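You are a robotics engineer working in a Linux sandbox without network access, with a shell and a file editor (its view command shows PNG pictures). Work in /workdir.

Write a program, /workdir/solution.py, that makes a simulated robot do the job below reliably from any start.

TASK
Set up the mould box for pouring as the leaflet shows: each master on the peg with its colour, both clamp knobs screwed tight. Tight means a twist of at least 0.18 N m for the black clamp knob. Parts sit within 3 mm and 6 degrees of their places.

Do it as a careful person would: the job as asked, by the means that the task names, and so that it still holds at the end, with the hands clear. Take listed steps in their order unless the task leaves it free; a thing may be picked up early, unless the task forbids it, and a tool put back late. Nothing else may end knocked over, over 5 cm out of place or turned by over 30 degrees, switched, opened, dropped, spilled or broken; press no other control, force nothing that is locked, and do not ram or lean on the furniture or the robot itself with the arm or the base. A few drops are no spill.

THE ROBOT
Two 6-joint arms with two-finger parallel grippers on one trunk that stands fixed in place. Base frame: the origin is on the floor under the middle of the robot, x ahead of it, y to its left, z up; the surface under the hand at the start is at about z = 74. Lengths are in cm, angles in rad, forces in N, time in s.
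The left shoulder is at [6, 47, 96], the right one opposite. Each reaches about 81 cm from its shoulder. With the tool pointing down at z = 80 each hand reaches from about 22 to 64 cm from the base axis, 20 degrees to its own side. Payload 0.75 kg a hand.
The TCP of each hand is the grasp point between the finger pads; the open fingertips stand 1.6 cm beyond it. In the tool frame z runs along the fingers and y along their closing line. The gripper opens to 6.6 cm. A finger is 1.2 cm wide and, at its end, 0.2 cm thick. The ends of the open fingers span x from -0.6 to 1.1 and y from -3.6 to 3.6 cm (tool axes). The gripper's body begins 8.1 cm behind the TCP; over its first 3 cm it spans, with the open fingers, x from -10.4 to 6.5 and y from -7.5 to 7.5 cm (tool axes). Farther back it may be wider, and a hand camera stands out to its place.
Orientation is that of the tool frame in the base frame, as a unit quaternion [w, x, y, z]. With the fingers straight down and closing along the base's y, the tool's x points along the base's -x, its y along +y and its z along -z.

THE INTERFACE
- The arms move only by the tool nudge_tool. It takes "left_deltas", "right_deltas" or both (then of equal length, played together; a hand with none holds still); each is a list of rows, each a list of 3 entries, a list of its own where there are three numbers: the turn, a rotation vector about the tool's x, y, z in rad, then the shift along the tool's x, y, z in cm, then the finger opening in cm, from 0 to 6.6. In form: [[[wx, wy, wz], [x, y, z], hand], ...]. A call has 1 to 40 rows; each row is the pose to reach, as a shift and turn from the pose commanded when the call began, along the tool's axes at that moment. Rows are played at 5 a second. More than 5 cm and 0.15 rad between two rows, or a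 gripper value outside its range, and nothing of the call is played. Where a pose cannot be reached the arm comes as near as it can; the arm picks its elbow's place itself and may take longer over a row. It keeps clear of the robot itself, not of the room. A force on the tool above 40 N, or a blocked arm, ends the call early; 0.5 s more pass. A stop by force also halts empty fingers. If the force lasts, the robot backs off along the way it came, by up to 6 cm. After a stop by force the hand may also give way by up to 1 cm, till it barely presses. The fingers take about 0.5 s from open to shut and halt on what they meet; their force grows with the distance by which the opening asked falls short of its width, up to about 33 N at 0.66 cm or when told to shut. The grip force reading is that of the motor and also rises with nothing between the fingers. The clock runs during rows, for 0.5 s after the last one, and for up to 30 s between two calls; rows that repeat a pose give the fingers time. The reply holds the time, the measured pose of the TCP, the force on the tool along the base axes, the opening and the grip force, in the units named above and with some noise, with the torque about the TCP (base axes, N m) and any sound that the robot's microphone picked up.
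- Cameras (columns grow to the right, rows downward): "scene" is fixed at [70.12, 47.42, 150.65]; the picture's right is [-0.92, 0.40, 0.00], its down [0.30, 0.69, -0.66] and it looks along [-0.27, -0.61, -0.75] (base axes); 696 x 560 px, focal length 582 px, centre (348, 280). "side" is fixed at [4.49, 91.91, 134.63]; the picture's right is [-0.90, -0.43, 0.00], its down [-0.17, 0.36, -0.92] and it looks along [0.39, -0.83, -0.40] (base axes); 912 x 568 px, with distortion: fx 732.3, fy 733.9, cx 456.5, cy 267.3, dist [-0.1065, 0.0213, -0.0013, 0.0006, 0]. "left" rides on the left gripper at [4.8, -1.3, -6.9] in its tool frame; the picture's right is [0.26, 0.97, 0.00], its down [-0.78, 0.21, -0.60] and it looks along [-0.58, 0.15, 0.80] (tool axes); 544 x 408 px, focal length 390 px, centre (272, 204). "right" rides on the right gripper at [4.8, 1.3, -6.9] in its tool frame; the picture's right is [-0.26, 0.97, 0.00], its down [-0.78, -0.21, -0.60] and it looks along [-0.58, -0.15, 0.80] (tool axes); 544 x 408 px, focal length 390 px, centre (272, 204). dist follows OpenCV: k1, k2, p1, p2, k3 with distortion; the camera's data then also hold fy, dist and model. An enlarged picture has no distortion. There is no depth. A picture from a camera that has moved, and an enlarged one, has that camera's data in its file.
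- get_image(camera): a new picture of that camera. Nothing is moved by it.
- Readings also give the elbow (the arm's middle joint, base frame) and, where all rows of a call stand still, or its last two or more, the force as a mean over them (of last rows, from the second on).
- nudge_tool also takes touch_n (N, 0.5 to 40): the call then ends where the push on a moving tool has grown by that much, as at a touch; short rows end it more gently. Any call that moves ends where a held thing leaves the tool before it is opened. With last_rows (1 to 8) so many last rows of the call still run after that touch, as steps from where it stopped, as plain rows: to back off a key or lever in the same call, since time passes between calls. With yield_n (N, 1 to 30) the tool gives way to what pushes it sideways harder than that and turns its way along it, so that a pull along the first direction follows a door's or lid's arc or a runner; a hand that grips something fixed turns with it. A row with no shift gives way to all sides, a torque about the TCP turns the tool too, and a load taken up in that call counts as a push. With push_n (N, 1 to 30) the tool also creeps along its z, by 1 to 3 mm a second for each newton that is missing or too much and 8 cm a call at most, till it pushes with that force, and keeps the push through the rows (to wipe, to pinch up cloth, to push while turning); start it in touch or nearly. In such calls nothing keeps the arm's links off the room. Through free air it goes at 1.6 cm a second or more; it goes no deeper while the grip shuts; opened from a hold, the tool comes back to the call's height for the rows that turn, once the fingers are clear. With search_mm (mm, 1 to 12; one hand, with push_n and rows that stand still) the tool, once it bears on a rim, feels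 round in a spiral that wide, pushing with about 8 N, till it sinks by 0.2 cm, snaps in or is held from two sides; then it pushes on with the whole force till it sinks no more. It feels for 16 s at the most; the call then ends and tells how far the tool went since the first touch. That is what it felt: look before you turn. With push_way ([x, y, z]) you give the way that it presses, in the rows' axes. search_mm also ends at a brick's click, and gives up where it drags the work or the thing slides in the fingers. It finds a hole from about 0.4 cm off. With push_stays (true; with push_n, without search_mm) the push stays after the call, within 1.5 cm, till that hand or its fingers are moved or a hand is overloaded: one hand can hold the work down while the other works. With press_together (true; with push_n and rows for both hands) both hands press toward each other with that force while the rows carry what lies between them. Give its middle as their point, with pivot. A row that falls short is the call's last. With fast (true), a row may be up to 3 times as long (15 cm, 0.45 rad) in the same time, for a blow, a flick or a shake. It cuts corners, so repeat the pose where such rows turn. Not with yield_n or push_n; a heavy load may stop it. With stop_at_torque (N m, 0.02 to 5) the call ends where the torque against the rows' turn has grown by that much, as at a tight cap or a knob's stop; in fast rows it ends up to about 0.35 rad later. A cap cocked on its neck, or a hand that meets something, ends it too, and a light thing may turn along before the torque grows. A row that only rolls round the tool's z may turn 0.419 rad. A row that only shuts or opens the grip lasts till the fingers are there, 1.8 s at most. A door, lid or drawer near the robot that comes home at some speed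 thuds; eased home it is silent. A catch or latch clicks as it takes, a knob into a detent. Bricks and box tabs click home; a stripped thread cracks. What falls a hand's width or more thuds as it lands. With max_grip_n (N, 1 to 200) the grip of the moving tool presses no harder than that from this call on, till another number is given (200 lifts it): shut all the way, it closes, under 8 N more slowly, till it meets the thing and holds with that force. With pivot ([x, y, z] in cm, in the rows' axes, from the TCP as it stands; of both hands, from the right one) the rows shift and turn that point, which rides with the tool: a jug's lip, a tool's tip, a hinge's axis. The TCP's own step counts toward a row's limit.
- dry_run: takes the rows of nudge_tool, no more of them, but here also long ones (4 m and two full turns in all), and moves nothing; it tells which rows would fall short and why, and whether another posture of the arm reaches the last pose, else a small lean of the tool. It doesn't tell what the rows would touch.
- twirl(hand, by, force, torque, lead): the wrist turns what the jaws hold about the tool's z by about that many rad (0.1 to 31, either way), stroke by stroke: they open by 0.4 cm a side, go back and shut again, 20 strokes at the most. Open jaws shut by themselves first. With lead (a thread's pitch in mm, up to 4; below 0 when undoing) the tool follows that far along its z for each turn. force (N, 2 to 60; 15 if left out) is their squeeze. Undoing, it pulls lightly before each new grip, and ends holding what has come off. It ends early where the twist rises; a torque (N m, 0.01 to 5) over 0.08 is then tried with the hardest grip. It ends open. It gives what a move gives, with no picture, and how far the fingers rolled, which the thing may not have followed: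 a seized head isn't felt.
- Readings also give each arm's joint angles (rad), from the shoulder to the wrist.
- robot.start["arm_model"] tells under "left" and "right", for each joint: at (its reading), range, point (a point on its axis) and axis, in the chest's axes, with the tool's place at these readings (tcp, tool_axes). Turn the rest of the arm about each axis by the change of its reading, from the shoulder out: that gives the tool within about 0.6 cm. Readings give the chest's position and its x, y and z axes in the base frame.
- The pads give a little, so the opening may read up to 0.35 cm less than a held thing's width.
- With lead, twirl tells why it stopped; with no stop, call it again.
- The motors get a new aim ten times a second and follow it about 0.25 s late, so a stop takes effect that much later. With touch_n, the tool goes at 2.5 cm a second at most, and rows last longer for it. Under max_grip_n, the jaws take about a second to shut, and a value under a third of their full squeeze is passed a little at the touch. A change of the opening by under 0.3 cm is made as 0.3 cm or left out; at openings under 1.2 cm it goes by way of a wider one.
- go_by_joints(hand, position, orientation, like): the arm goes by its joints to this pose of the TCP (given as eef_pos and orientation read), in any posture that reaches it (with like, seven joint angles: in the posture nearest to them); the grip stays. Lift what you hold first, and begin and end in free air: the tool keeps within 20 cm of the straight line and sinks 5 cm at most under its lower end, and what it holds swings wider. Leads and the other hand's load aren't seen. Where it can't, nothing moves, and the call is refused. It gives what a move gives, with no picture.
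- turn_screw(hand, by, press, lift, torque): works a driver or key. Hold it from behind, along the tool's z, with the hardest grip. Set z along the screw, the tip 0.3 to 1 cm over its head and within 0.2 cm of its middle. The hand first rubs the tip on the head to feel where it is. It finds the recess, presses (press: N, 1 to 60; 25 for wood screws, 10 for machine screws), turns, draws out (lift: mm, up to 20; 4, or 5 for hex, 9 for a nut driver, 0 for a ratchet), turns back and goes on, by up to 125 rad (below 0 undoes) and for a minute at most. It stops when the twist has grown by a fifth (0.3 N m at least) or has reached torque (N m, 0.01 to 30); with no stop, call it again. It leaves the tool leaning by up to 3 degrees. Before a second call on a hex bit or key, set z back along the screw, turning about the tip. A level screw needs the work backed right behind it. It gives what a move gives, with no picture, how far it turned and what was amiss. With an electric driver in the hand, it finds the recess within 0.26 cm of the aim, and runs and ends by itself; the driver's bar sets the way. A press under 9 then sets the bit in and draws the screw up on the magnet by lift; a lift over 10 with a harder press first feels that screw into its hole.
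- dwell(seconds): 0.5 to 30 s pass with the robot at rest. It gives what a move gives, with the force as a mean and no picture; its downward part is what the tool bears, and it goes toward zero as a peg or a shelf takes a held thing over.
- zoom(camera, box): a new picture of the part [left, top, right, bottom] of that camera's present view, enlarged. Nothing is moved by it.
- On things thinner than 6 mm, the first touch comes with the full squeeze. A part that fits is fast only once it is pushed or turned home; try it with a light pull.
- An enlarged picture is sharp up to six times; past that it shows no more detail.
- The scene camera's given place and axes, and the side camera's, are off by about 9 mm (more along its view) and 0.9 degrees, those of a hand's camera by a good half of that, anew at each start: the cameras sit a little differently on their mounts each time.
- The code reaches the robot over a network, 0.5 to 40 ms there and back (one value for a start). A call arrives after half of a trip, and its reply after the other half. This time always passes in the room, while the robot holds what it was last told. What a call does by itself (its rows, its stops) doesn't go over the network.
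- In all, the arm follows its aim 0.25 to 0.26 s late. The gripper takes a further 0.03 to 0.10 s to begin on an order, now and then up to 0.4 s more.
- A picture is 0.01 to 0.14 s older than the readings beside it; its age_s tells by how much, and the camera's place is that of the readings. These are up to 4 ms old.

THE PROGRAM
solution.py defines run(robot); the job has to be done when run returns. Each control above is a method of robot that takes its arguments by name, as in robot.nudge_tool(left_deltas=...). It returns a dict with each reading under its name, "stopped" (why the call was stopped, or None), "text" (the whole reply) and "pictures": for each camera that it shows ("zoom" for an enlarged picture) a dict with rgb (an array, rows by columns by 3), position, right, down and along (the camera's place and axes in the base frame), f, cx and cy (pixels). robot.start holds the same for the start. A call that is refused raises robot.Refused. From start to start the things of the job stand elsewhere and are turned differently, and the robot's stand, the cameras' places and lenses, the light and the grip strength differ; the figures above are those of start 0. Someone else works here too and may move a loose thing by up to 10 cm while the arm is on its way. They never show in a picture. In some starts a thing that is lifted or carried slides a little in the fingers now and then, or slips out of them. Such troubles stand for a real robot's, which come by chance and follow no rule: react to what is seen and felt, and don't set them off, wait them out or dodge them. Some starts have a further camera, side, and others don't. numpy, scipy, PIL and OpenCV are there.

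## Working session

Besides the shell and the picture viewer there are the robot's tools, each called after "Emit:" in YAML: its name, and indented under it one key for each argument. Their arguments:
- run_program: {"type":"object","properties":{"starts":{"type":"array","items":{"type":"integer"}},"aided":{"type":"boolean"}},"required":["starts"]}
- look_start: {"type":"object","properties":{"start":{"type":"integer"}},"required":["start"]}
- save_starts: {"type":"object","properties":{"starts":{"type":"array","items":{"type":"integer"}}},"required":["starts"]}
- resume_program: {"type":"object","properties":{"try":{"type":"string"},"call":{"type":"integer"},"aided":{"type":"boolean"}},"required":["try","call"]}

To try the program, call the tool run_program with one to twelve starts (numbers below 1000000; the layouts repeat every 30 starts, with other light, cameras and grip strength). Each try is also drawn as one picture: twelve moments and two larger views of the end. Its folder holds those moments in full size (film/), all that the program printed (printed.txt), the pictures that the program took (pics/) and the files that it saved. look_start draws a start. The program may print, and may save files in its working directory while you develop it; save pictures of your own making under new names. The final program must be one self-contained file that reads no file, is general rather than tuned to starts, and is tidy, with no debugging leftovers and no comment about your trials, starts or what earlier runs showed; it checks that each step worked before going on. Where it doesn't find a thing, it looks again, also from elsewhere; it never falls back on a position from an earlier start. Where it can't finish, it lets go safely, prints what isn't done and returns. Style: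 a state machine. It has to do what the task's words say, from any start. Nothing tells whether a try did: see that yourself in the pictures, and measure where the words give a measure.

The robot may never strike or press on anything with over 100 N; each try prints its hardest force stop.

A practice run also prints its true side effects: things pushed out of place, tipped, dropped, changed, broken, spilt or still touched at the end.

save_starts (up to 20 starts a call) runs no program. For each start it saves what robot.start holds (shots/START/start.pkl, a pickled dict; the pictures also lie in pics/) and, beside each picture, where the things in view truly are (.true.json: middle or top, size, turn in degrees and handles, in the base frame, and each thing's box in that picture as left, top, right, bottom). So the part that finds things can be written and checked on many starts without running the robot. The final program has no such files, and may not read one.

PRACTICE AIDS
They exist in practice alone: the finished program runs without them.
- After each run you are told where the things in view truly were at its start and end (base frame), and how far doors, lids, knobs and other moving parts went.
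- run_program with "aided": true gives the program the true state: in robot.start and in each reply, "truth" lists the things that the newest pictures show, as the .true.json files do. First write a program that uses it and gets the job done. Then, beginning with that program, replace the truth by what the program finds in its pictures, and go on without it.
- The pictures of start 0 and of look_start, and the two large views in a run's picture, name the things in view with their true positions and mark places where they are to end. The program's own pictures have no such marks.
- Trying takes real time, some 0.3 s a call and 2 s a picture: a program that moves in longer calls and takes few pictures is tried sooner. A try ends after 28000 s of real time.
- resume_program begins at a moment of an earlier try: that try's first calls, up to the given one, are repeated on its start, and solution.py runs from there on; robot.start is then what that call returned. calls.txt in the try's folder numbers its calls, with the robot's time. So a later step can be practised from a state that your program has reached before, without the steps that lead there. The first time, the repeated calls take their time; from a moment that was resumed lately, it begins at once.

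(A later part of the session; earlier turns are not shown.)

```bash
cd /workdir/dev && cat p6_job.py
```

```text
# ---------------------------------------------------------------- the workbench

CRUISE = 84.5
SKEW = np.diag(np.square([0.3, 0.3, 0.3, 0.008, 0.008, 0.008]))
BASE = SHAPES['base']
PLATFORM = [block('black', (-30, 17), (-70, 70), (TABLE, 83.3)), block('black', (-30, 9.6), (-70, 70), (83.3, 110))], np.eye(4)


class Thing:
    """A part, its pose as last seen and, while it is held, its arm and its pose in the tool frame."""

    def __init__(self, kind, T):
        self.kind, self.T = kind, T
        self.arm = self.held = self.taken_from = None
        self.placed = False
        self.turned, self.tightened, self.doubts = 0.0, 0, 0

    @property
    def body(self):
        return SHAPES[self.kind], self.arm.T @ self.held if self.arm else self.T

    @property
    def wobble(self):
        """How well the tilt of a loose part is known: well if it stands upright."""
        return 0.01 if self.T[2, 2] > 0.98 else 0.1

    def guesses(self, T):
        """Poses that the part may have, each with its covariance: first T, then slid, turned or stuck higher up."""
        long = KINDS[self.kind].half > 0
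        if self.arm:
            frame = self.arm.T @ pose(TIP - 0.9 * UP)
            across, firm = 0.15, 0.1 if self.kind == 'cup' else 0.015 if long else 0.008
        else:
            frame = T @ pose(middle(self.kind), DOWN[:3, :3])
            across, firm = 0.2, 0.02 if long else 0.008
        along, closing, down, centre = frame[:3].T
        if self.arm and 'wall' in self.kind:
            # A wall lies flat between the pads, and can only slide and turn in their plane.
            T = pivoted(T, centre, np.cross(T[:3, 1], closing) * np.sign(T[:3, 1] @ closing))
            T = shifted(T, (centre - T[:3, 3]) @ closing * closing)
            across, firm = 0.03, 0.005
        changes = [(0, 0, 0.025 if long else firm)]
        if self.arm:
            changes += [(shift, 0, 0.04) for d in (-0.7, 0.7) for shift in (d * down, d * along, 2 * d * along)]
        else:
            changes += [(rise * UP, 0, 0.04) for rise in (0.8, 1.6, 2.4, 3.2)]
        changes += [(0, angle, 0.06) for angle in (-0.17, 0.17, -0.4, 0.4, -0.7, 0.7)]
        axes = block_diag(frame[:3, :3], frame[:3, :3])
        for shift, angle, swing in changes:
            guess = shifted(pivoted(T, centre, angle * closing), shift)
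            spread = axes @ np.diag(np.square([0.25, across, 0.3, firm if self.arm else swing, max(swing, firm), firm])) @ axes.T
            spread[3:, 3:] += (self.kind == 'knob') * 0.1 ** 2 * np.outer(T[:3, 2], T[:3, 2])
            yield guess, carried_over(spread, guess[:3, 3] - centre)


class Bench:
    """What is known of the things on the table, and the looks, plans and moves that the states are made of."""

    def __init__(self, robot):
        self.arms = {side: Arm(robot, side) for side in ('left', 'right')}
        self.calibration = Calibration(self.arms)
        self.base, self.base_known = None, False
        self.loose = []
        self.done = set()
        self.step = self.thing = self.seat = self.rise = None
        self.missed = []

    def other(self, arm):
        return self.arms['left' if arm.side == 'right' else 'right']

    def load(self, arm):
        return self.thing if self.thing and self.thing.arm is arm else None

    def holds(self):
        return fits_grip(self.thing.kind, self.thing.arm.width)

    def missing(self):
        """The kinds of part that are still to be fitted and whose place is not known."""
        wanted = collections.Counter(kind for k, (kind, _) in enumerate(STEPS) if k not in self.done)
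        return sorted(wanted - collections.Counter(t.kind for t in self.loose), key=lambda kind: kind in LOOK_ALIKE)

    def box(self, B=None):
        """The base and the parts that are in place."""
        B = self.base if B is None else B
        return [(BASE, B)] + [(SHAPES[STEPS[k][0]], B @ STEPS[k][1]) for k in sorted(self.done)]

    def assembly(self):
        """The base and the parts in place as one body."""
        return BASE + [solid.moved(STEPS[k][1], 0.2) for k in sorted(self.done) for solid in SHAPES[STEPS[k][0]]]

    def around(self, thing=None):
        """Everything known but this part."""
        return [t.body for t in self.loose if t is not thing] + self.box() + [PLATFORM]

    def goal(self, rise, aside=(0, 0)):
        """The tool's pose for the held part that far over its seat."""
        return self.base @ self.seat @ pose([*aside, rise]) @ inverse(self.thing.held)

    def progress(self, T=None):
        """The current part's pose, or the pose T, relative to the seat."""
        return inverse(self.base @ self.seat) @ (self.thing.body[1] if T is None else T)

    def heights(self, T=None):
        """How far each end of the current part is above its seat."""
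        half = KINDS[self.thing.kind].half
        return apply(self.progress(T), [(-half, 0, 0), (half, 0, 0)])[:, 2]

    def sits(self, height):
        """Whether the current part stands upright in its guide, at most this far above its seat."""
        T, heights = self.progress(), self.heights()
        return -0.5 < heights.min() and heights.max() < height and norm(T[:2, 3]) < 0.6 and T[2, 2] > np.cos(7 * DEG)

    def misfit(self, B):
        """How far the base at B is outside the room in which the coming steps can be done; below zero inside it."""
        xs = apply(B, BASE[0].points)[:, 0]
        excess = [16 - xs.min(), xs.max() - 44]
        for k in set(range(len(STEPS) if CROSS_STEP in self.done else CROSS_STEP + 1)) - self.done:
            kind, seat = STEPS[k]
            T = tool(apply(B @ seat, 3 * UP))
            excess.append(self.arms['left' if k < CROSS_STEP else 'right'].chain.stretch(T) - 58)
            if kind == 'knob':
                excess.append(21.5 - T[0, 3])  # the rolling hand needs this room before the robot
        return max(excess)

    # ------------------------------------------------------------ moving about

    def raised(self, arm, T):
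        """The pose, lifted so that the hand and its load pass over everything on the table."""
        thing = self.load(arm)
        bodies = [hand(T, 6.6)] + ([(SHAPES[thing.kind], T @ thing.held)] if thing else [])
        return arm.within(shifted(T, max(CRUISE - lowest(bodies), 0) * UP))

    def brushes(self, arm, start, end):
        """Whether a swing between these poses comes near the other hand."""
        other, thing = self.other(arm), self.load(arm)
        for q in np.linspace(arm.chain.near(start, arm.q), arm.joints(end) + arm.zero, 20)[1:-1]:
            T = arm.chain.forward(q)[0]
            bodies = [hand(T, 6.6)] + ([(SHAPES[thing.kind], T @ thing.held)] if thing else [])
            if norm(T[:3, 3] - other.T[:3, 3]) < 40 and clearance(bodies, [hand(other.T, 6.6)]) < 2.5:
                return True
        return False

    def travel(self, arm, T, opening=6.6):
        start, end = self.raised(arm, arm.T), self.raised(arm, T)
        if start[2, 3] > arm.T[2, 3] + 0.5:
            arm.move(start)
        for aside in (10, 16, 22) if self.brushes(arm, arm.T, end) else ():
            via = arm.within(shifted(end, [0, aside * arm.sign, 0]))
            if arm.chain.solve(via) is not None and not self.brushes(arm, arm.T, via):
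                note('by way of', aside)  #D
                arm.swing(via)
                break
        arm.swing(end, None if self.load(arm) else opening)
        if end[2, 3] > T[2, 3] + 0.1:
            arm.move(T)

    def park(self, arm):
        T = tool((33, 36 * arm.sign, 94))
        if norm(offset(T, arm.T)[:3]) > 3:
            self.travel(arm, T)

    def make_room(self, arm, T):
        """Parks the other arm if it is near the place where this one is to go."""
        other = self.other(arm)
        if arm.sign * (T[1, 3] - other.T[1, 3]) < 22 or arm.sign * T[1, 3] < 4:
            self.park(other)

    def watch(self, worker, part, grasp, choice):
        """Puts the other arm's camera where it best tells what the working hand's camera cannot of a part's pose.

        choice picks among the good places; 0 is the best.
        """
        arm, kind, others, T = self.other(worker), KINDS[self.thing.kind], self.around(self.thing), part[1]
        working, near = hand(T @ grasp, 3.0), worker.preview(T @ grasp, kind.width)
        lift = self.raised(worker, T @ grasp)[2, 3] - working[1][2, 3]
        taken = [hand(shifted(T @ grasp, z * UP), 3.0) for z in (-kind.entry, lift / 2, lift)] + [PLATFORM]
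        taken += [(ROLLING_HAND, T @ grasp)] * (self.thing.kind == 'knob')
        own = np.linalg.inv(np.linalg.inv(SKEW) / 4 + promise(near, *part, others))
        base = np.linalg.inv(np.linalg.inv(SKEW) + promise(near, self.assembly(), self.base, [part]))
        known = np.linalg.inv(own + carried_over(base, T[:3, 3] - self.base[:3, 3]))
        weight = np.diag([1 / kind.play[0], 1 / kind.play[1], 5, 0, 5 * kind.half, kind.half / kind.play[1]])
        weight, options = weight @ block_diag(T[:3, :3].T, T[:3, :3].T), []
        for yaw, pitch in itertools.product((0.7, 1.0, 1.3, 1.6, 1.9, 2.2, 2.5), (0.35, 0.55)):
            for distance in (30, 33, 36, 40):
                X = arm.aimed(self.focus(T), tool(yaw=-arm.sign * yaw, pitch=pitch), distance)
                body = [hand(X, 6.6)]
                if arm.chain.solve(X) is not None and lowest(body) > CRUISE and X[0, 3] > 18 and clearance(body, taken) > 2.9:
                    doubt = np.linalg.inv(known + promise(arm.preview(X, 6.6), *part, others + [working]))
                    options.append((np.trace(weight @ doubt @ weight.T), X))
                    break
        if not options:
            raise Setback('no place to watch the base from')
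        note('watch', np.sqrt([o[0] for o in options]))  #D
        X = sorted(options, key=lambda o: o[0])[2 * choice % min(len(options), 7)][1]
        if norm(offset(X, arm.T)) > 1:
            if worker.sign * (worker.T[1, 3] - self.base[1, 3]) < 4:
                self.park(worker)
            self.travel(arm, X)

    def lookout(self, arm, thing, T):
        """Where to look at a part from on the tool's way to T. A wall shows well only from the side."""
        point, options = apply(thing.T, middle(thing.kind)), []
        for yaw in (-2.1, -1.05, 1.05, 2.1) if 'wall' in thing.kind else ():
            X = arm.aimed(point, tool(yaw=yaw_of(thing.T) + yaw), 24)
            if X[0, 3] > 21 and (q := arm.chain.solve(X)) is not None:
                options.append((norm(offset(X, T)[3:]) + 0.3 * abs(q[5]) + arm.chain.strain(X), X))
        return min(options, key=lambda o: o[0])[1] if options else arm.within(arm.aimed(point, T, 22))

    def focus(self, T):
        """The point to aim at so that both the base and a part at T are in view."""
        return 0.6 * self.base[:3, 3] + 0.4 * T[:3, 3] + 2 * UP

    # ------------------------------------------------------------ seeing

    def overlook(self, point, distance=38):
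        """A picture of the table round a point, by the arm that is better placed."""
        options, point = [], np.r_[point[:2], TABLE + 1]
        for arm, share, pitch in itertools.product(self.arms.values(), (0.5, 1, 0), (0, 0.2, -0.2, 0.4, -0.4, -0.6)):
            way = point - arm.chain.shoulder
            T = arm.aimed(point, tool(yaw=share * np.arctan2(way[1], way[0]), pitch=pitch), distance)
            if T[0, 3] > 22 and arm.chain.solve(T) is not None:
                options.append((norm(way) / 15 + abs(pitch) + abs(share - 0.5) + arm.chain.strain(T), arm, T))
        if not options:
            return None
        _, arm, T = min(options, key=lambda o: o[0])
        self.make_room(arm, T)
        self.travel(arm, T)
        return arm.look()

    def fit_base(self, view, others=()):
        """The base's fit in a picture, at or round its last known place; None if it isn't there."""
        solids, spread, others = self.assembly(), [1, 1, 1, 0.03, 0.03, 0.1], [*others, PLATFORM]
        fit = Fit(view, solids, self.base, spread, others)
        if fit.support < 0.75:
            starts = sweep(view, solids, self.base, 11, np.arange(-5, 6) * 0.12)
            fit = best_of([fit] + [Fit(view, solids, T, spread, others) for T in starts])
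        note('base', fit.support, fit.count, po(fit.T, self.base)); show('base', view, [(solids, fit.T), *others])  #D
        return fit if fit.support > 0.6 else None

    def see_base(self, view, others=()):
        fit = self.fit_base(view, others)
        if fit is None:
            self.base_known = False
            raise Setback('the base is not where it was')
        return fit

    def learn(self, arm, anew=False):
        """Looks at the base, and learns from it where the base and the hand truly are."""
        if anew:
            self.calibration.forget_base()
        self.base = self.calibration.learn(arm, self.see_base(arm.look()))

    def see(self, arm, thing):
        """Looks at a loose part where it was last seen; tells whether it is still there."""
        view, solids, others = arm.look(), SHAPES[thing.kind], self.around(thing)
        task = view, solids, thing.T, spread_of(thing.kind, thing.T, 1, 0.3, thing.wobble, 0.1), others
        fit = Fit(*task)
        if fit.support < 0.8 or not convincing(fit, thing.kind, others):
            fits = [fit] + [Fit(*task, start=T) for T in sweep(view, solids, thing.T, 2.5)]
            fit = best_of(fit for fit in fits if convincing(fit, thing.kind, others))
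        note('see', thing.kind, *((fit.support, fit.count, po(fit.T, thing.T)) if fit else ('NOT',))); show(thing.kind, view, [(solids, (fit or thing).T), *others])  #D
        if fit:
            thing.T = upright(fit.T, middle(thing.kind))
        return fit is not None

    def see_close(self, arm, thing):
        """Corrects a part's place from just over it, where the fingers hide much of it; tells whether it could."""
        view, solids, others = arm.look(), SHAPES[thing.kind], self.around(thing)
        fit = Fit(view, solids, thing.T, spread_of(thing.kind, thing.T, 0.3, 0.2, thing.wobble, 0.03, 0.03), others)
        note('see close', thing.kind, fit.support, fit.count, po(fit.T, thing.T)); show(thing.kind, view, [(solids, fit.T), *others])  #D
        seen = fit.support > 0.5 and norm(offset(fit.T, thing.T)[:3]) < 1.2
        if seen:
            thing.T = upright(fit.T, middle(thing.kind))
        return seen

    def sight(self, arm):
        """Finds the base from both hands at once.

        The two arms reckon a little differently; skew is that difference as last found. Returns both views in the
        working hand's reckoning, and the covariance of the base's pose there.
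        """
        watcher, part = self.other(arm), self.thing.body
        far, near = watcher.look(self.focus(part[1]), 1.6), arm.look()
        far.fixed += [hand(arm.T, arm.width)]
        seen = self.see_base(far, [part]).T
        self.base, doubt = shifted(level(seen, seen[2, 3]), arm.skew), SKEW
        task = near, self.assembly(), self.base, SKEW, [part, PLATFORM]
        fit = Fit(*task)
        if fit.support < 0.7:
            fit = best_of([fit] + [Fit(*task, start=shifted(self.base, d)) for d in 0.6 * np.vstack([np.eye(3), -np.eye(3)])])
        if fit.support > 0.55:
            gained = fit.information - np.linalg.inv(SKEW)
            factor = tempered(near, fit.T, gained)
            doubt = np.linalg.inv(np.linalg.inv(SKEW) + factor @ gained)
            self.base = moved(self.base, doubt @ factor @ fit.information @ offset(fit.T, self.base))
        arm.skew = self.base[:3, 3] - seen[:3, 3]
        note('near base', fit.support, fit.count, po(self.base, seen), np.sqrt(np.diag(doubt))[:3])  #D
        far.T = self.base @ inverse(seen) @ far.T
        far.fixed[0] = far.fixed[0][0], self.base @ inverse(seen) @ watcher.T
        return (near, far), doubt

    def measure(self, arm):
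        """Finds the base and the current part from both hands at once; tells whether the part was seen."""
        thing, (views, doubt) = self.thing, self.sight(arm)
        if thing.placed:
            thing.T = self.base @ self.seat
        (solids, expected), others = thing.body, self.around(thing)

        def attempt(guess, spread):
            return PairFit(views, solids, guess, spread, carried_over(doubt, guess[:3, 3] - self.base[:3, 3]), others)

        def merit(fit):
            sunk = max(-self.heights(fit.T).min() - 0.2, 0)
            odd = norm(fit.T[:3, 3] - expected[:3, 3]) > 0.6 or fit.T[:3, 2] @ expected[:3, 2] < np.cos(4 * DEG)
            return fit.support - sunk - 0.06 * odd

        spins = (0, 0.35, -0.35) if thing.kind == 'knob' else (0,)
        best = max((attempt(*next(thing.guesses(expected @ flat(0, 0, 0, spin)))) for spin in spins), key=merit)
        note('measure', thing.kind, np.array(best.supports), po(best.T, thing.body[1]), best.slip[:3])  #D
        while best.least < 0.72:
            rival = max((attempt(*guess) for guess in thing.guesses(best.T)), key=merit)
            note('  slid?', np.array(rival.supports), po(rival.T, thing.body[1]))  #D
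            if merit(rival) < merit(best) + 0.06:
                break
            best = rival
        for name, view, T in zip(('near', 'far'), views, (best.T, moved(best.T, best.slip))): show(name, view, [(solids, T), *self.box()], (thing.kind, thing.body[1], arm.T))  #D
        self.last = best  #D
        if merit(best) < 0.56 or best.least < 0.36:
            return False
        base = best.T @ inverse(moved(best.T, best.slip)) @ self.base
        arm.skew += base[:3, 3] - self.base[:3, 3]
        self.base, thing.T, thing.held = base, best.T, inverse(arm.T) @ best.T
        return True

    # ------------------------------------------------------------ planning

    def seats(self, arm, kind, grasp):
        """Ways to bring a part, held so, to its seat: (cost, the part's pose in the base's frame, rise at release)."""
        found = []
        for yaw in KINDS[kind].turns:
            seat = STEPS[self.step][1] @ flat(0, 0, 0, yaw)
            T = self.base @ seat @ grasp
            q = arm.chain.solve(shifted(T, (KINDS[kind].entry + 1) * UP))
            if q is None:
                continue
            for rise in np.arange(0, KINDS[kind].drop + 0.1, 0.5):
                body = hand(shifted(T, rise * UP), KINDS[kind].width + 0.7)
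                gap = min(clearance([body], self.around(self.thing)), lowest([body]) - PLATE + 0.2)
                if gap > 0.25:
                    blind = 0.0 if KINDS[kind].half else max(-(seat @ grasp)[:2, 0] @ seat[:2, 3], 0) / 4
                    cost = 0.6 * rise + 0.6 / gap + 0.2 * abs(q[5]) + 0.1 * abs(q[5] - arm.q[5]) + blind + arm.chain.strain(T)
                    found.append((cost, seat, rise))
                    break
        return found

    def plan(self, thing, leans=(0, 4, 7.5)):
        """The best arm and grasp for a part, and how to lean it in its slot (a pose in its own frame), or None.

        For the current step's part, the grasp has to suit the seat too.
        """
        kind, options, plans, seating = KINDS[thing.kind], [], [], {}
        leans = {sign * lean for lean in leans for sign in (-1, 1)} if 'wall' in thing.kind else {0}
        for arm, (cost, grasp), lean in itertools.product(self.arms.values(), grasps(thing.kind), leans):
            leaning = pivoted(np.eye(4), 0.5 * UP, [lean * DEG, 0, 0])
            T = thing.T @ leaning @ grasp
            if T[2, 2] < -0.5 and arm.chain.stretch(shifted(T, 5 * UP)) < Chain.SPAN - 0.2:
                tried = sum(norm(offset(T, X) * [0.2, 0.2, 0.2, 1, 1, 1]) < 0.4 for X in self.missed)
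                options.append((cost + abs(lean) / 4 + arm.chain.strain(T) + 2 * tried, arm, grasp, leaning))
        for cost, arm, grasp, leaning in sorted(options, key=lambda o: o[0]):
            if plans and cost + 1 > min(p[0] for p in plans):
                break
            T = thing.T @ leaning @ grasp
            q = arm.chain.solve(T)
            if q is None or lowest([hand(T, 6.6)]) < TABLE + 0.05:
                continue
            gap = clearance([hand(back(T, d), gape(thing.kind, leaning)) for d in (0, 3)], self.around(thing))
            if gap > 0.2:
                alike = arm.side, *(grasp if kind.half else grasp[2]).round(2).flat
                if alike not in seating:
                    seats = self.seats(arm, thing.kind, grasp) if thing is self.thing else [(0,)]
                    seating[alike] = min((s[0] for s in seats), default=None)
                if seating[alike] is not None:
                    plans.append((cost + 0.6 / gap + 0.3 * abs(q[5]) + seating[alike], arm, grasp, leaning))
        return min(plans, key=lambda p: p[0])[1:] if plans else None

    def handles(self):
        """Ways to take hold of the box: (cost, the tool's pose in the base's frame, the opening, what is in the way)."""
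        around = self.around()
        for sx, sy, k, pitch in itertools.product((-1, 1), (-1, 1), range(4), (0, 0.2, -0.2, 0.4, -0.4, 0.6, -0.6)):
            yield 3 * abs(pitch), tool((5.9 * sx, 3.68 * sy, 2.6), k * np.pi / 2, pitch), 1.85, around
        for kind, seat in (STEPS[k] for k in self.done if KINDS[STEPS[k][0]].half):
            others = [(solids, T) for solids, T in around if not np.allclose(T, self.base @ seat)]
            for cost, grasp in grasps(kind):
                yield 1 + cost, seat @ grasp, KINDS[kind].width, others

    def plan_drag(self):
        """An empty hand, its grasp on the box, the fingers' opening on it, and the shift toward the best place."""
        B, options = self.base, []
        ways = [np.array([x - B[0, 3], y - B[1, 3], 0]) for x in np.arange(26, 33, 0.5) for y in range(-14, 10)]
        way = min(ways, key=lambda d: max(self.misfit(shifted(B, d)), -2) + 0.02 * norm(d))
        if way[0] < -5:
            way[1] = 0  # straight out from between the trays first
        for cost, grasp, width, others in self.handles():
            T = B @ grasp
            if clearance([hand(T, width + 1.4)], others) < 0.25:
                continue
            # A grip bears little torque about the upright, so it should lead the middle of the base.
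            lever = apply(T, TIP) - B[:3, 3]
            cost += 0.5 * abs(np.cross(lever, unit(way))[2]) - 0.25 * lever @ unit(way)
            for arm in self.arms.values():
                if self.load(arm) or arm.chain.solve(shifted(T, 5 * UP)) is None:
                    continue
                for share in (1, 0.75, 0.5, 0.25):
                    end = shifted(T, share * way)
                    if arm.chain.solve(shifted(end, 5 * UP)) is not None and clearance([hand(end, width + 1.4)], [PLATFORM]) > 0.5:
                        strain = arm.chain.strain(T) + arm.chain.strain(end) + 0.2 * abs(arm.chain.solve(shifted(end, 5 * UP))[5])
                        options.append((cost + strain / 2 - 8 * share, arm, grasp, width, share * way))
                        break
        if not options:
            raise Setback('no grasp on the base')
        return min(options, key=lambda o: o[0])[1:]
```

```bash
cd /workdir/dev && sed -n 1,240p p7_states.py
```

```text
# ---------------------------------------------------------------- the job

TRAY_PULL = 3.2            # how far the walls' tray may be drawn nearer
KNOB_GAPE = 5.2            # the opening at which the fingers roll round a knob
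GRIPS = (0.2, -1.2, -2.6)  # rolls of the hand that meet the knob's lobes in three different ways
THREAD = 38.0              # how far a knob turns from the thread's start to the cross
AIMS = [[(0, 0), (0, 0), (0, 1.3), (0, -1.3)],    # in each go, where to aim a part, in units of its play
        [(0, 0), (1.1, 0), (-1.1, 0), (0, 0)],
        [(0, 0), (0.6, 2.2), (-0.6, -2.2), (0, 0)]]
TIGHT, FIRM = 0.18, 0.37   # N m: the twist asked for, and the reading aimed at, which has the wrist's friction in it


class Job(Bench):
    """The state machine. Each state is a method that returns the next one; a Setback leads to recover."""

    def __init__(self, robot):
        super().__init__(robot)
        self.calibrated = False
        self.hint, self.phantoms, self.doubted = None, [], []
        self.states = self.setbacks = 0
        self.worker = None
        self.tray_drawn = False
        self.troubles = Setback, robot.Refused, np.linalg.LinAlgError

    def advance(self, state):
        """Runs one state and returns the next. A step that takes too many states or setbacks is given up."""
        self.states += 1
        if self.states > 100 or self.setbacks > 9:
            return self.give_up()
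        try:
            return state()
        except self.troubles as trouble:
            note('SETBACK', trouble)  #D
            print('Setback:', trouble)
            return self.recover

    def prepare(self):
        """Finds where each camera sits on its hand."""
        for arm in self.arms.values():
            for x, y in ((33, 36), (32, 26), (27, 20)):
                self.travel(arm, tool((x, y * arm.sign, 94)))
                if arm.find_mount():
                    break
        return self.find_base

    def find_base(self):
        spots = SPOTS if self.base is None else [self.base[:2, 3], *sorted(SPOTS, key=lambda s: norm(s - self.base[:2, 3]))]
        for spot in spots:
            view = self.overlook(spot)
            fit = view and (self.base is not None and self.fit_base(view) or search_base(view, self.assembly(), spot, [PLATFORM]))
            if fit:
                show('base', view, [(BASE, fit.T)])  #D
                self.base, self.base_known = level(fit.T, PLATE), True
                return self.bring_base
        raise Setback('the base is not to be seen')

    def bring_base(self):
        """Draws the box by a post, a wall or its cross to where the arms reach the places of the coming steps."""
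        if self.misfit(self.base) < 0:
            return self.resume
        planned = self.base
        arm, grasp, width, way = self.plan_drag()
        note('drag', arm.side, pr(self.base)[[0, 1, 5]], self.misfit(self.base), 'tip', apply(grasp, TIP), grasp[2, 2], 'by', way)  #D
        self.park(self.other(arm))
        self.travel(arm, arm.within(back(planned @ grasp, 12)))
        self.learn(arm, anew=True)
        if norm(offset(self.base, planned)[:3]) > 3:
            return self.bring_base
        T = self.base @ grasp
        arm.move(back(T, 3.5), opening=width + 1.4)
        arm.move(T, speed=1.5)
        arm.grip(0, max_grip_n=200)
        note('handle width', arm.width, po(arm.T, T))  #D
        if abs(arm.width + 0.05 - width) > 0.4:
            raise Setback('missed the grip on the box')
        try:
            arm.drag(shifted(T, way + (max(arm.T[2, 3] - T[2, 3], 0) + 0.1) * UP))
        finally:
            self.base = level(arm.T @ inverse(grasp), PLATE)
        arm.grip(width + 1.4)
        arm.move(back(arm.T, 3), speed=1.5)
        self.travel(arm, arm.within(arm.aimed(self.base[:3, 3], tool(yaw=-arm.sign * 0.7), 30)))
        self.learn(arm, anew=True)
        if norm(offset(self.base, planned)[:2]) < 0.3 * norm(way):
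            raise Setback('the box does not follow')
        return self.bring_base

    def resume(self):
        """Takes the job up where it stands."""
        if not self.calibrated:
            return self.calibrate
        if self.thing and self.thing.arm:
            return self.carry
        return self.revisit if self.thing and self.thing.placed else self.survey

    def calibrate(self):
        """Looks at the base from several sides with each hand, which tells the errors of the joints' readings."""
        self.calibration.forget_base()
        for arm in self.arms.values():
            self.park(self.other(arm))
            for yaw, distance, pitch, x, y in ((0, 26, 0, 0, 3), (1.57, 24, -0.35, -2, 0), (2.15, 28, 0.55, 0, 0)):
                point = self.base[:3, 3] + [x, y * arm.sign, 0]
                self.travel(arm, arm.within(arm.aimed(point, tool(yaw=-arm.sign * yaw, pitch=pitch), distance)))
                self.learn(arm)
        note('zero', [a.zero / DEG for a in self.arms.values()], pr(self.base), pr(ROBOT.true('base')))  #D
        self.calibrated, self.setbacks = True, 0
        return self.survey

    def survey(self):
        """Looks over the table, from the likeliest spot outward, till each part that is still to be fitted is found."""
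        spots = TRAY_SPOTS if self.hint is None else [self.hint]
        spots = spots + sorted(SPOTS, key=lambda s: norm(s - (self.base[:2, 3] if self.hint is None else self.hint)))
        aside = 4 * min(self.setbacks, 1) * np.array([np.cos(2.4 * self.setbacks), np.sin(2.4 * self.setbacks)])
        for spot in spots:
            view = self.overlook(spot + aside) if self.missing() else None
            for kind in self.missing() if view else ():
                self.spot_parts(view, kind)
            if view: show('survey', view, [t.body for t in self.loose[::-1]])  #D
        self.hint = None
        if self.missing() and self.phantoms:
            self.hint, self.phantoms = self.phantoms[-1].T[:2, 3], []
            return self.survey
        return self.next_step

    def spot_parts(self, view, kind):
        """Notes the missing parts of a kind that a picture shows, except where one has just been sought in vain."""
        radius = 0.8 * KINDS[kind].half + 1.5
        for point in seeds(view, MATERIALS[SHAPES[kind][0].material], radius, self.around()):
            fit = kind in self.missing() and search(view, kind, point, radius, self.around())
            if not fit or any(t.kind == kind and norm(offset(t.T, fit.T)[:2]) < 1.5 for t in self.phantoms):
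                continue
            rival = kind in LOOK_ALIKE and search(view, LOOK_ALIKE[kind], fit.T[:3, 3], radius, self.around())
            if not (rival and rival.support > fit.support):
                self.loose.append(Thing(kind, fit.T))
                note('FOUND', kind, pr(fit.T), 'true', ROBOT.nearest(kind, fit.T))  #D

    def next_step(self):
        self.thing = None
        self.step = next((k for k in range(len(STEPS)) if k not in self.done), None)
        if self.step is None:
            return self.finish
        if self.misfit(self.base) > 0:
            return self.bring_base
        things = [t for t in self.loose if t.kind == STEPS[self.step][0]]
        if not things:
            self.loose = []
            raise Setback(f'the {STEPS[self.step][0]} is not to be seen')
        self.thing = min(things, key=lambda t: t.T[0, 3])
        return self.pick

    def forget(self, thing):
        """Forgets a part's place, which the next survey will look at first."""
        self.hint, self.thing = thing.body[1][:2, 3], None
        self.loose.remove(thing)

    def doubt(self, thing):
        """Forgets a part that a nearer look does not show. The second time at one spot, that spot is shunned."""
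        if any(t.kind == thing.kind and norm(offset(t.T, thing.T)[:2]) < 2 for t in self.doubted):
            self.phantoms.append(thing)
        self.doubted.append(thing)
        self.forget(thing)

    def approach(self, thing, arm, over):
        """Looks at a part on the way to the pose over, given in its frame; tells whether it is still where it was."""
        planned, lookout = thing.T, self.lookout(arm, thing, arm.within(thing.T @ over))
        self.make_room(arm, planned @ over)
        for last in (False, True):
            self.travel(arm, lookout)
            if not self.see(arm, thing):
                self.doubt(thing)
                return False
            if norm(offset(thing.T, planned) * [1, 1, 1, 5, 5, 5]) > 1.8:
                return False
            self.travel(arm, arm.within(thing.T @ over), KINDS[thing.kind].width + 3)
            if self.see_close(arm, thing) or last:
                return True

    def take_hold(self, thing, arm, grasp, leaning):
        """Grips a part as planned; tells whether it was still there to be gripped so."""
        T = thing.T @ leaning @ grasp
        top = max(apply(thing.T, s.points)[:, 2].max() for s in SHAPES[thing.kind])
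        clear = (top + 0.9 - apply(T, TIP)[2]) / -T[2, 2]
        note('plan', thing.kind, arm.side, 'tip', apply(grasp, TIP), 'way', grasp[:3, 2], 'lean', pr(leaning)[3], arm.chain.stretch(T))  #D
        if not self.approach(thing, arm, back(leaning @ grasp, clear)):
            return False
        T = thing.T @ leaning @ grasp
        self.missed.append(T)
        arm.move(back(T, clear), opening=gape(thing.kind, leaning))
        arm.move(T, speed=1.2)
        arm.settle(T, 0.3, 1)
        arm.grip(0, max_grip_n=KINDS[thing.kind].grip)
        note('at grasp', po(arm.T, T), 'width', arm.width)  #D
        if not fits_grip(thing.kind, arm.width):
            raise Setback(f'missed the {thing.kind}')
        self.missed.pop()
        return True

    def pick(self):
        thing = self.thing
        plan = self.plan(thing)
        if plan is None and 'wall' in thing.kind and not self.tray_drawn:
            return self.draw_tray
        plan = plan or self.plan(thing, leans=(10, 13, 16))
        if plan is None:
            self.forget(thing)
            raise Setback(f'no grasp on the {thing.kind}')
        arm, grasp, leaning = plan
        _, self.seat, self.rise = min(self.seats(arm, thing.kind, grasp), key=lambda s: s[0])
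        if not self.take_hold(thing, *plan):
            return self.survey
        thing.taken_from, self.worker = arm.T, arm
        thing.arm, thing.held = arm, inverse(arm.T) @ thing.T @ leaning
        thing.held[1, 3] = 0
        arm.move(shifted(arm.T, 2.4 * UP), speed=0.8)
        arm.move(arm.within(shifted(arm.T, 3.7 * UP)), speed=1.5)
        if not self.holds():
            raise Setback(f'lost the {thing.kind}')
        return self.carry

    def draw_tray(self):
        """Draws the walls' tray a little nearer by another wall that stands in it, to bring a far wall in reach."""
        far = self.thing
        walls = [t for t in self.loose if 'wall' in t.kind and t is not far and norm(offset(t.T, far.T)[:3]) < 16]
        walls.sort(key=lambda t: abs(offset(t.T, far.T)[:3] @ far.T[:3, 0]))
        wall, plan = next(((t, plan) for t in walls if (plan := self.plan(t, leans=(0, 4)))), (None, None))
        if plan is None:
            self.tray_drawn = True
            return self.pick
        if not self.take_hold(wall, *plan):
            return self.survey
        arm, start, across = plan[0], plan[0].T, wall.T[:3, 1]
        self.tray_drawn = True
        arm.drag(shifted(start, -TRAY_PULL * np.sign(across[0]) * across))
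        for thing in (far, *walls):
            thing.T = shifted(thing.T, offset(arm.T, start)[:3] * [1, 1, 0])
        arm.grip(2.4)
        arm.move(arm.within(back(arm.T, 3.5)), speed=1.5)
        return self.pick
```

```bash
cd /workdir/dev && sed -n 241,460p p7_states.py; cat d_debug.py
```

```text
    def carry(self):
        """Takes the held part to over its seat, with the other hand's camera watching."""
        thing, kind, arm = self.thing, KINDS[self.thing.kind], self.thing.arm
        if self.misfit(self.base) > 1:
            return self.bring_base
        grasp = inverse(thing.held)
        _, self.seat, self.rise = min(self.seats(arm, thing.kind, grasp), key=lambda s: s[0], default=(0, self.seat, self.rise))
        note('seat', pr(self.seat), self.rise)  #D
        entering = self.base @ shifted(self.seat, kind.entry * UP)
        self.watch(arm, (SHAPES[thing.kind], entering), grasp, self.setbacks)
        self.travel(arm, self.raised(arm, self.goal(kind.entry + 1.5)))
        view = self.other(arm).look()
        view.fixed += [hand(arm.T, arm.width)]
        seen = self.see_base(view, [thing.body]).T
        if norm(offset(seen, self.base) * [1, 1, 0, 0, 0, 10]) > 1.5:
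            self.base = level(seen, PLATE)
            return self.carry
        return self.insert

    def insert(self):
        """Lines the part up just over its guide and lowers it lightly; lifts and aims again where it bears on a rim."""
        thing, kind, arm = self.thing, KINDS[self.thing.kind], self.thing.arm
        for attempt in range(4):
            arm.move(self.goal(kind.entry + 1.5), speed=1.5)
            self.measure_held()
            aside = np.multiply(kind.play, AIMS[self.setbacks % len(AIMS)][attempt])
            for _ in range(3):
                arm.move(self.goal(kind.entry + 0.5, aside), speed=1.0)
                if 0.25 < self.progress()[2, 3] - kind.entry < 0.9:
                    break
            arm.trim(thing.held, self.goal(kind.entry, aside) @ thing.held, kind.play, kind.half)
            before = self.progress()
            arm.lower(before[2, 3] - kind.entry + 0.75, 4)
            for _ in range(2):
                if self.progress()[2, 3] > kind.entry - 0.55 and arm.bearing < 4.5:
                    note('  again', pr(self.progress()), arm.reply[arm.side + '_force'])  #D
                    arm.lower(0.35, 2)
            note('PECK', thing.kind, attempt, aside, pr(before), '->', pr(self.progress()), arm.reply[arm.side + '_force'])  #D
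            self.measure_held()
            if 0.12 < kind.entry - self.heights().max() < 0.35 and arm.bearing < 9:
                arm.lower(0.45, 2)
                note('  deeper', pr(self.progress()), arm.reply[arm.side + '_force'])  #D
                self.measure_held()
            if kind.entry - self.heights().max() >= 0.35 and norm(self.progress()[:2, 3]) < 0.5:
                return self.seat_part
        raise Setback(f'the {thing.kind} does not go in')

    def measure_held(self):
        thing = self.thing
        if not (self.holds() and self.measure(thing.arm)):
            raise Setback(f'the {thing.kind} is not to be seen in the hand')
        note('SEEN', pr(self.progress()), 'depth', KINDS[thing.kind].entry - self.heights(), 'true', ROBOT.miss(thing.kind, self.seat))  #D

    def seat_part(self):
        """Lets the part down to its seat and, if it went there, lets go of it."""
        thing, arm = self.thing, self.worker
        if thing.kind != 'knob':
            arm.move(self.goal(self.rise), speed=0.6)
        note('home', pr(self.progress()), arm.reply[arm.side + '_force'])  #D
        arm.slacken()
        if thing.kind != 'knob' and self.measure(arm) and not self.sits((KINDS[thing.kind].entry + self.rise) / 2 + 0.1):
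            note('STUCK', pr(self.progress()), self.heights(), 'true', ROBOT.miss(thing.kind, self.seat))  #D
            raise Setback(f'the {thing.kind} is stuck')
        thing.arm, thing.T, thing.placed = None, self.base @ self.seat, True
        if thing.kind == 'knob':
            return self.screw
        roomy = (arm.width + more for more in (2.4, 1.9, 1.4, 1.1) if clearance([hand(arm.T, arm.width + more)], self.box()) > 0.15)
        arm.grip(next(roomy, arm.width + 0.8))
        note('released', arm.opening)  #D
        arm.move(shifted(arm.T, 5 * UP), speed=1.5)
        return self.check

    def check(self):
        """Looks whether the part sits in its place. If looks from other sides agree that it does not, it is taken up again."""
        thing, seen = self.thing, self.measure(self.worker)
        note('CHECK', thing.kind, seen, pr(self.progress()), self.heights(), 'true', ROBOT.miss(thing.kind, self.seat))  #D
        if thing.turned > 2 * np.pi:
            # A knob on its thread stays there. If it came tight too high up, it is tried once more.
            return self.screw if thing.tightened < (2 if seen and not self.sits(0.25) else 1) else self.tick_off
        if seen and self.sits(1.2 if thing.kind == 'knob' else 0.5 if KINDS[thing.kind].half else 0.4):
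            return self.screw if thing.kind == 'knob' else self.tick_off
        thing.doubts += 1
        if thing.doubts >= (2 if seen else 3):
            thing.placed, thing.doubts = False, 0
            if not seen:
                self.forget(thing)
        raise Setback(f'the {thing.kind} is not to be seen in its place')

    def tick_off(self):
        self.loose.remove(self.thing)
        self.done.add(self.step)
        self.states = self.setbacks = 0
        self.phantoms, self.doubted = [], []
        return self.next_step

    def screw(self):
        """Runs the knob down stroke by stroke, with a light grip, till the twist rises at the thread's end."""
        thing, arm = self.thing, self.worker
        if thing.turned > 4 * THREAD:
            raise Setback('the knob does not come tight')
        for _ in range(9):
            self.take_knob(-2.85, 11)
            start, count = arm.rolled, int((2.85 - arm.rolled) / 0.13)
            turns = [pose(TIP) @ flat(0, 0, 0, 0.13 * k) @ pose(-TIP) for k in range(1, count + 1)]
            arm.move(*(arm.T @ T for T in turns), speed=4, stop_at_torque=0.1)
            thing.turned += max(arm.rolled - start, 2)
            self.rep('turned')  #D
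            if arm.stopped and thing.turned > THREAD / 2:
                break
        return self.tighten

    def rep(self, tag):  #D
        arm = self.worker; k = inverse(arm.T) @ self.base @ self.seat; m = ROBOT.miss('knob', self.seat)  #D
        note(tag, 'rod', k[:3, 3], 'w', arm.width, 'twist', arm.twist, 'roll', arm.rolled, 'turned', self.thing.turned, 'true', None if m is None else m[[2, 5]], pr(ROBOT.true('base'))[[0, 1, 5]])  #D

    def take_knob(self, rolled, force):
        """Lets go of the knob, rolls the hand to this angle and grips again, centred on the rod."""
        arm = self.worker
        arm.grip(KNOB_GAPE)
        arm.roll(rolled - arm.rolled)
        rise = 0.6 * max(1 - self.thing.turned / THREAD, 0)
        self.thing.T = self.base @ shifted(self.seat, rise * UP)
        self.sight(arm)
        if self.misfit(self.base) > 0.6:
            raise Setback('the box has drifted')
        arm.settle(tool(apply(self.base @ self.seat, (0.55 + 0.7 * rise) * UP), yaw_of(arm.T) + np.pi), 0.15, 3)
        arm.grip(0, max_grip_n=force)
        if abs(arm.width - 2.75) > 0.3:
            raise Setback('a bad grip on the knob')

    def tighten(self):
        """Turns the knob home with the hardest grip, and tries it again from fresh grips."""
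        arm, peaks = self.worker, []
        while len(peaks) < 3 or (min(peaks[-2:]) < FIRM and len(peaks) < 6):
            self.take_knob(GRIPS[len(peaks) % 3], 200)
            peaks.append(self.wring())
            self.rep(f'wrung {peaks[-1]:.2f}')  #D
            if peaks[-1] < TIGHT:
                return self.screw
        if np.median(peaks[-3:]) < TIGHT + 0.08:
            raise Setback('the fingers slip on the knob')
        arm.grip(KNOB_GAPE)
        arm.move(shifted(arm.T, 4 * UP), speed=1.5)
        self.thing.tightened += 1
        return self.check

    def wring(self):
        """Turns in small steps till the twist is firm or the fingers have passed a lobe; returns the highest twist."""
        arm, start, peak = self.worker, self.worker.rolled, 0.0
        trace = []  #D
        for _ in range(45):
            arm.roll(np.clip((FIRM + 0.08 - arm.twist) / 7, 0.018, 0.05))
            trace.append(round(100 * arm.twist))  #D
            peak = max(peak, arm.twist)
            if peak > FIRM or arm.rolled - start > (1.1 if peak > TIGHT - 0.05 else 0.4):
                break
        note('trace', *trace)  #D
        arm.slacken()
        return peak

    def revisit(self):
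        """Brings both hands back to a part that was let go in its place."""
        thing, arm = self.thing, self.worker
        over = tool(apply(self.base, self.seat[:3, 3] * [1, 1, 0]) + 10.5 * UP, -arm.sign * (0.7 + thing.doubts % 2))
        self.watch(arm, thing.body, inverse(thing.T) @ over, self.setbacks)
        self.travel(arm, arm.within(over), KNOB_GAPE)
        return self.check

    def recover(self):
        """Brings both hands back into free air; a part that has left the fingers is looked for where it was last."""
        thing = self.thing
        self.setbacks += 1
        if thing and thing.arm and not self.holds():
            thing.T, thing.arm = thing.body[1], None
            thing.placed = norm(self.progress()[:2, 3]) < 1
            if not thing.placed:
                self.forget(thing)
        self.withdraw()
        return self.bring_base if self.base_known else self.find_base

    def withdraw(self):
        """Lifts the hands straight up, opening an empty one a little first, and parks them."""
        for arm in self.arms.values():
            if lowest([hand(arm.T, arm.width)]) < CRUISE - 0.5:
                if not self.load(arm):
                    arm.grip(max(arm.width, 0.6) + 0.8)
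                arm.move(self.raised(arm, arm.T), speed=1.5)
        for arm in sorted(self.arms.values(), key=lambda a: -a.sign * a.T[1, 3]):
            self.park(arm)

    def give_up(self):
        """Sets a held part down where it was taken from, and draws the hands back."""
        thing = self.thing
        with contextlib.suppress(*self.troubles):
            if thing and thing.arm:
                arm = thing.arm
                self.make_room(arm, thing.taken_from)
                self.travel(arm, arm.within(shifted(thing.taken_from, 3 * UP)))
                arm.move(shifted(thing.taken_from, 0.2 * UP), speed=0.8)
                thing.arm = None
        with contextlib.suppress(*self.troubles):
            self.withdraw()
        print('Not done:', ', '.join(kind for k, (kind, _) in enumerate(STEPS) if k not in self.done))
        return None

    def finish(self):
        self.withdraw()
        print('The mould box is set up.')
        return None


def run(robot):
    robot = debug_robot(robot)  #D
    job = Job(robot)
    state = job.prepare
    while state:
        debug_save(state)  #D
        state = job.advance(state)
import pickle, time
np.set_printoptions(precision=2, suppress=True, linewidth=220)
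CLOCK = [0.0, 0, 0]; LAGS = []
def note(*a):
    with open('log.txt', 'a') as f:
        print(f'{CLOCK[0]:6.1f}', *[round(float(x), 3) if isinstance(x, (float, np.floating)) else x for x in a], file=f)
def show(name, view, bodies=(), extra=None):
    CLOCK[1] += 1
    im = np.clip(view.rgb, 0, 255).astype(np.uint8)[:, :, ::-1].copy()
    bodies = list(bodies)
    for k, (S, T) in enumerate(bodies):
        o = Outline(view, S, T, bodies[:k] + bodies[k + 1:], spacing=6)
        if not len(o.points) or k > 3: continue
        o.search(3); g, m, _ = o.match(T, 1.2)
        for u, gg, mm in zip(o.pixel, g, m):
            cv2.circle(im, tuple(np.round(u * 8).astype(int)), 7, (0, 255, 0) if abs(gg) < 1.5 and mm > .08 else (255, 0, 255), -1, cv2.LINE_AA, 3)
    f = f'v{CLOCK[1]:03d}_{name.replace(" ", "_")}'
    cv2.imwrite(f + '.jpg', im, [cv2.IMWRITE_JPEG_QUALITY, 90])
    d = {k: v for k, v in view.__dict__.items() if k not in ('rgb', 'fixed', 'logs', 'hidden')}
    pickle.dump(dict(view=d, rgb=view.rgb.astype(np.uint8), poses=[T for S, T in bodies], extra=extra,
                     fixed=[([(s.material, s.points, s.weight) for s in S], T) for S, T in view.fixed]), open(f + '.pkl', 'wb'))
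class Spy:
    def __init__(self, robot):
        self.seen = {}; self.robot = robot; self.start = robot.start; self.Refused = robot.Refused; self.truth = robot.start.get('truth'); CLOCK[0] = robot.start.get('time', 0)
    def __getattr__(self, name):
        def call(**k):
            r = getattr(self.robot, name)(**k); CLOCK[2] += 1
            if r.get('time') is not None: CLOCK[0] = r['time']
            if r.get('truth'): self.truth = r['truth']
            if r.get('stopped'): note('STOPPED', name, r['stopped'])
            for line in r.get('text', '').split('\n'):
                if not line.startswith(('left_', 'right_', 'time', 'chest', 'stop', 'stops')) and 'joints allow' not in line and name not in ('zoom', 'get_image') and line.strip(): note('TEXT', line[:400])
            return r
        return call
    def true(self, name, i=0):
        if not self.truth: return np.eye(4)
        self.get_image(camera='scene')
        t = [t for t in self.truth if all(w in t['name'] for w in name.split())]
        if not t: return np.eye(4)
        t = t[i]
        return flat(*t['centre'][:2], t['foot_top_z'][0] + 1.4 * (name == 'base'), t['yaw'] * DEG)
    def all(self):
        self.get_image(camera='scene'); out = []
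        for t in self.truth:
            self.seen[t['name'] + str(sum(u['name'] == t['name'] for u in out))] = t; out.append(t)
        return [(k, flat(*t['centre'][:2], t['foot_top_z'][0], t['yaw'] * DEG)) for t in out for k in KINDS if all(w in t['name'] for w in k.split())]
    def nearest(self, kind, T):
        c = apply(T, middle(kind)); t = min((t for t in self.truth or [] if all(w in t['name'] for w in kind.split())), key=lambda t: norm(t['centre'] - c), default=None)
        return t and (t['centre'] - c, t.get('size'))
    def miss(self, kind, seat):
        if not self.truth: return None
        A = self.all(); t = [t for t in self.truth if 'base' in t['name']]
        if not t: return None
        t = t[0]; S = flat(*t['centre'][:2], PLATE, t['yaw'] * DEG) @ seat
        return min((pr(inverse(S) @ T) for k, T in A if k == kind), key=lambda d: norm(d[:3]), default=None)
def debug_robot(robot):
    global ROBOT
    ROBOT = Spy(robot); return ROBOT
def debug_save(state):
    note(f'== {state.__name__} call {CLOCK[2]} cpu {time.process_time():.0f} v{CLOCK[1] + 1}')
def pr(T): return np.r_[T[:3, 3], rotvec(T[:3, :3]) / DEG]
def po(A, B): return offset(A, B) * [1, 1, 1, 57.3, 57.3, 57.3]
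```

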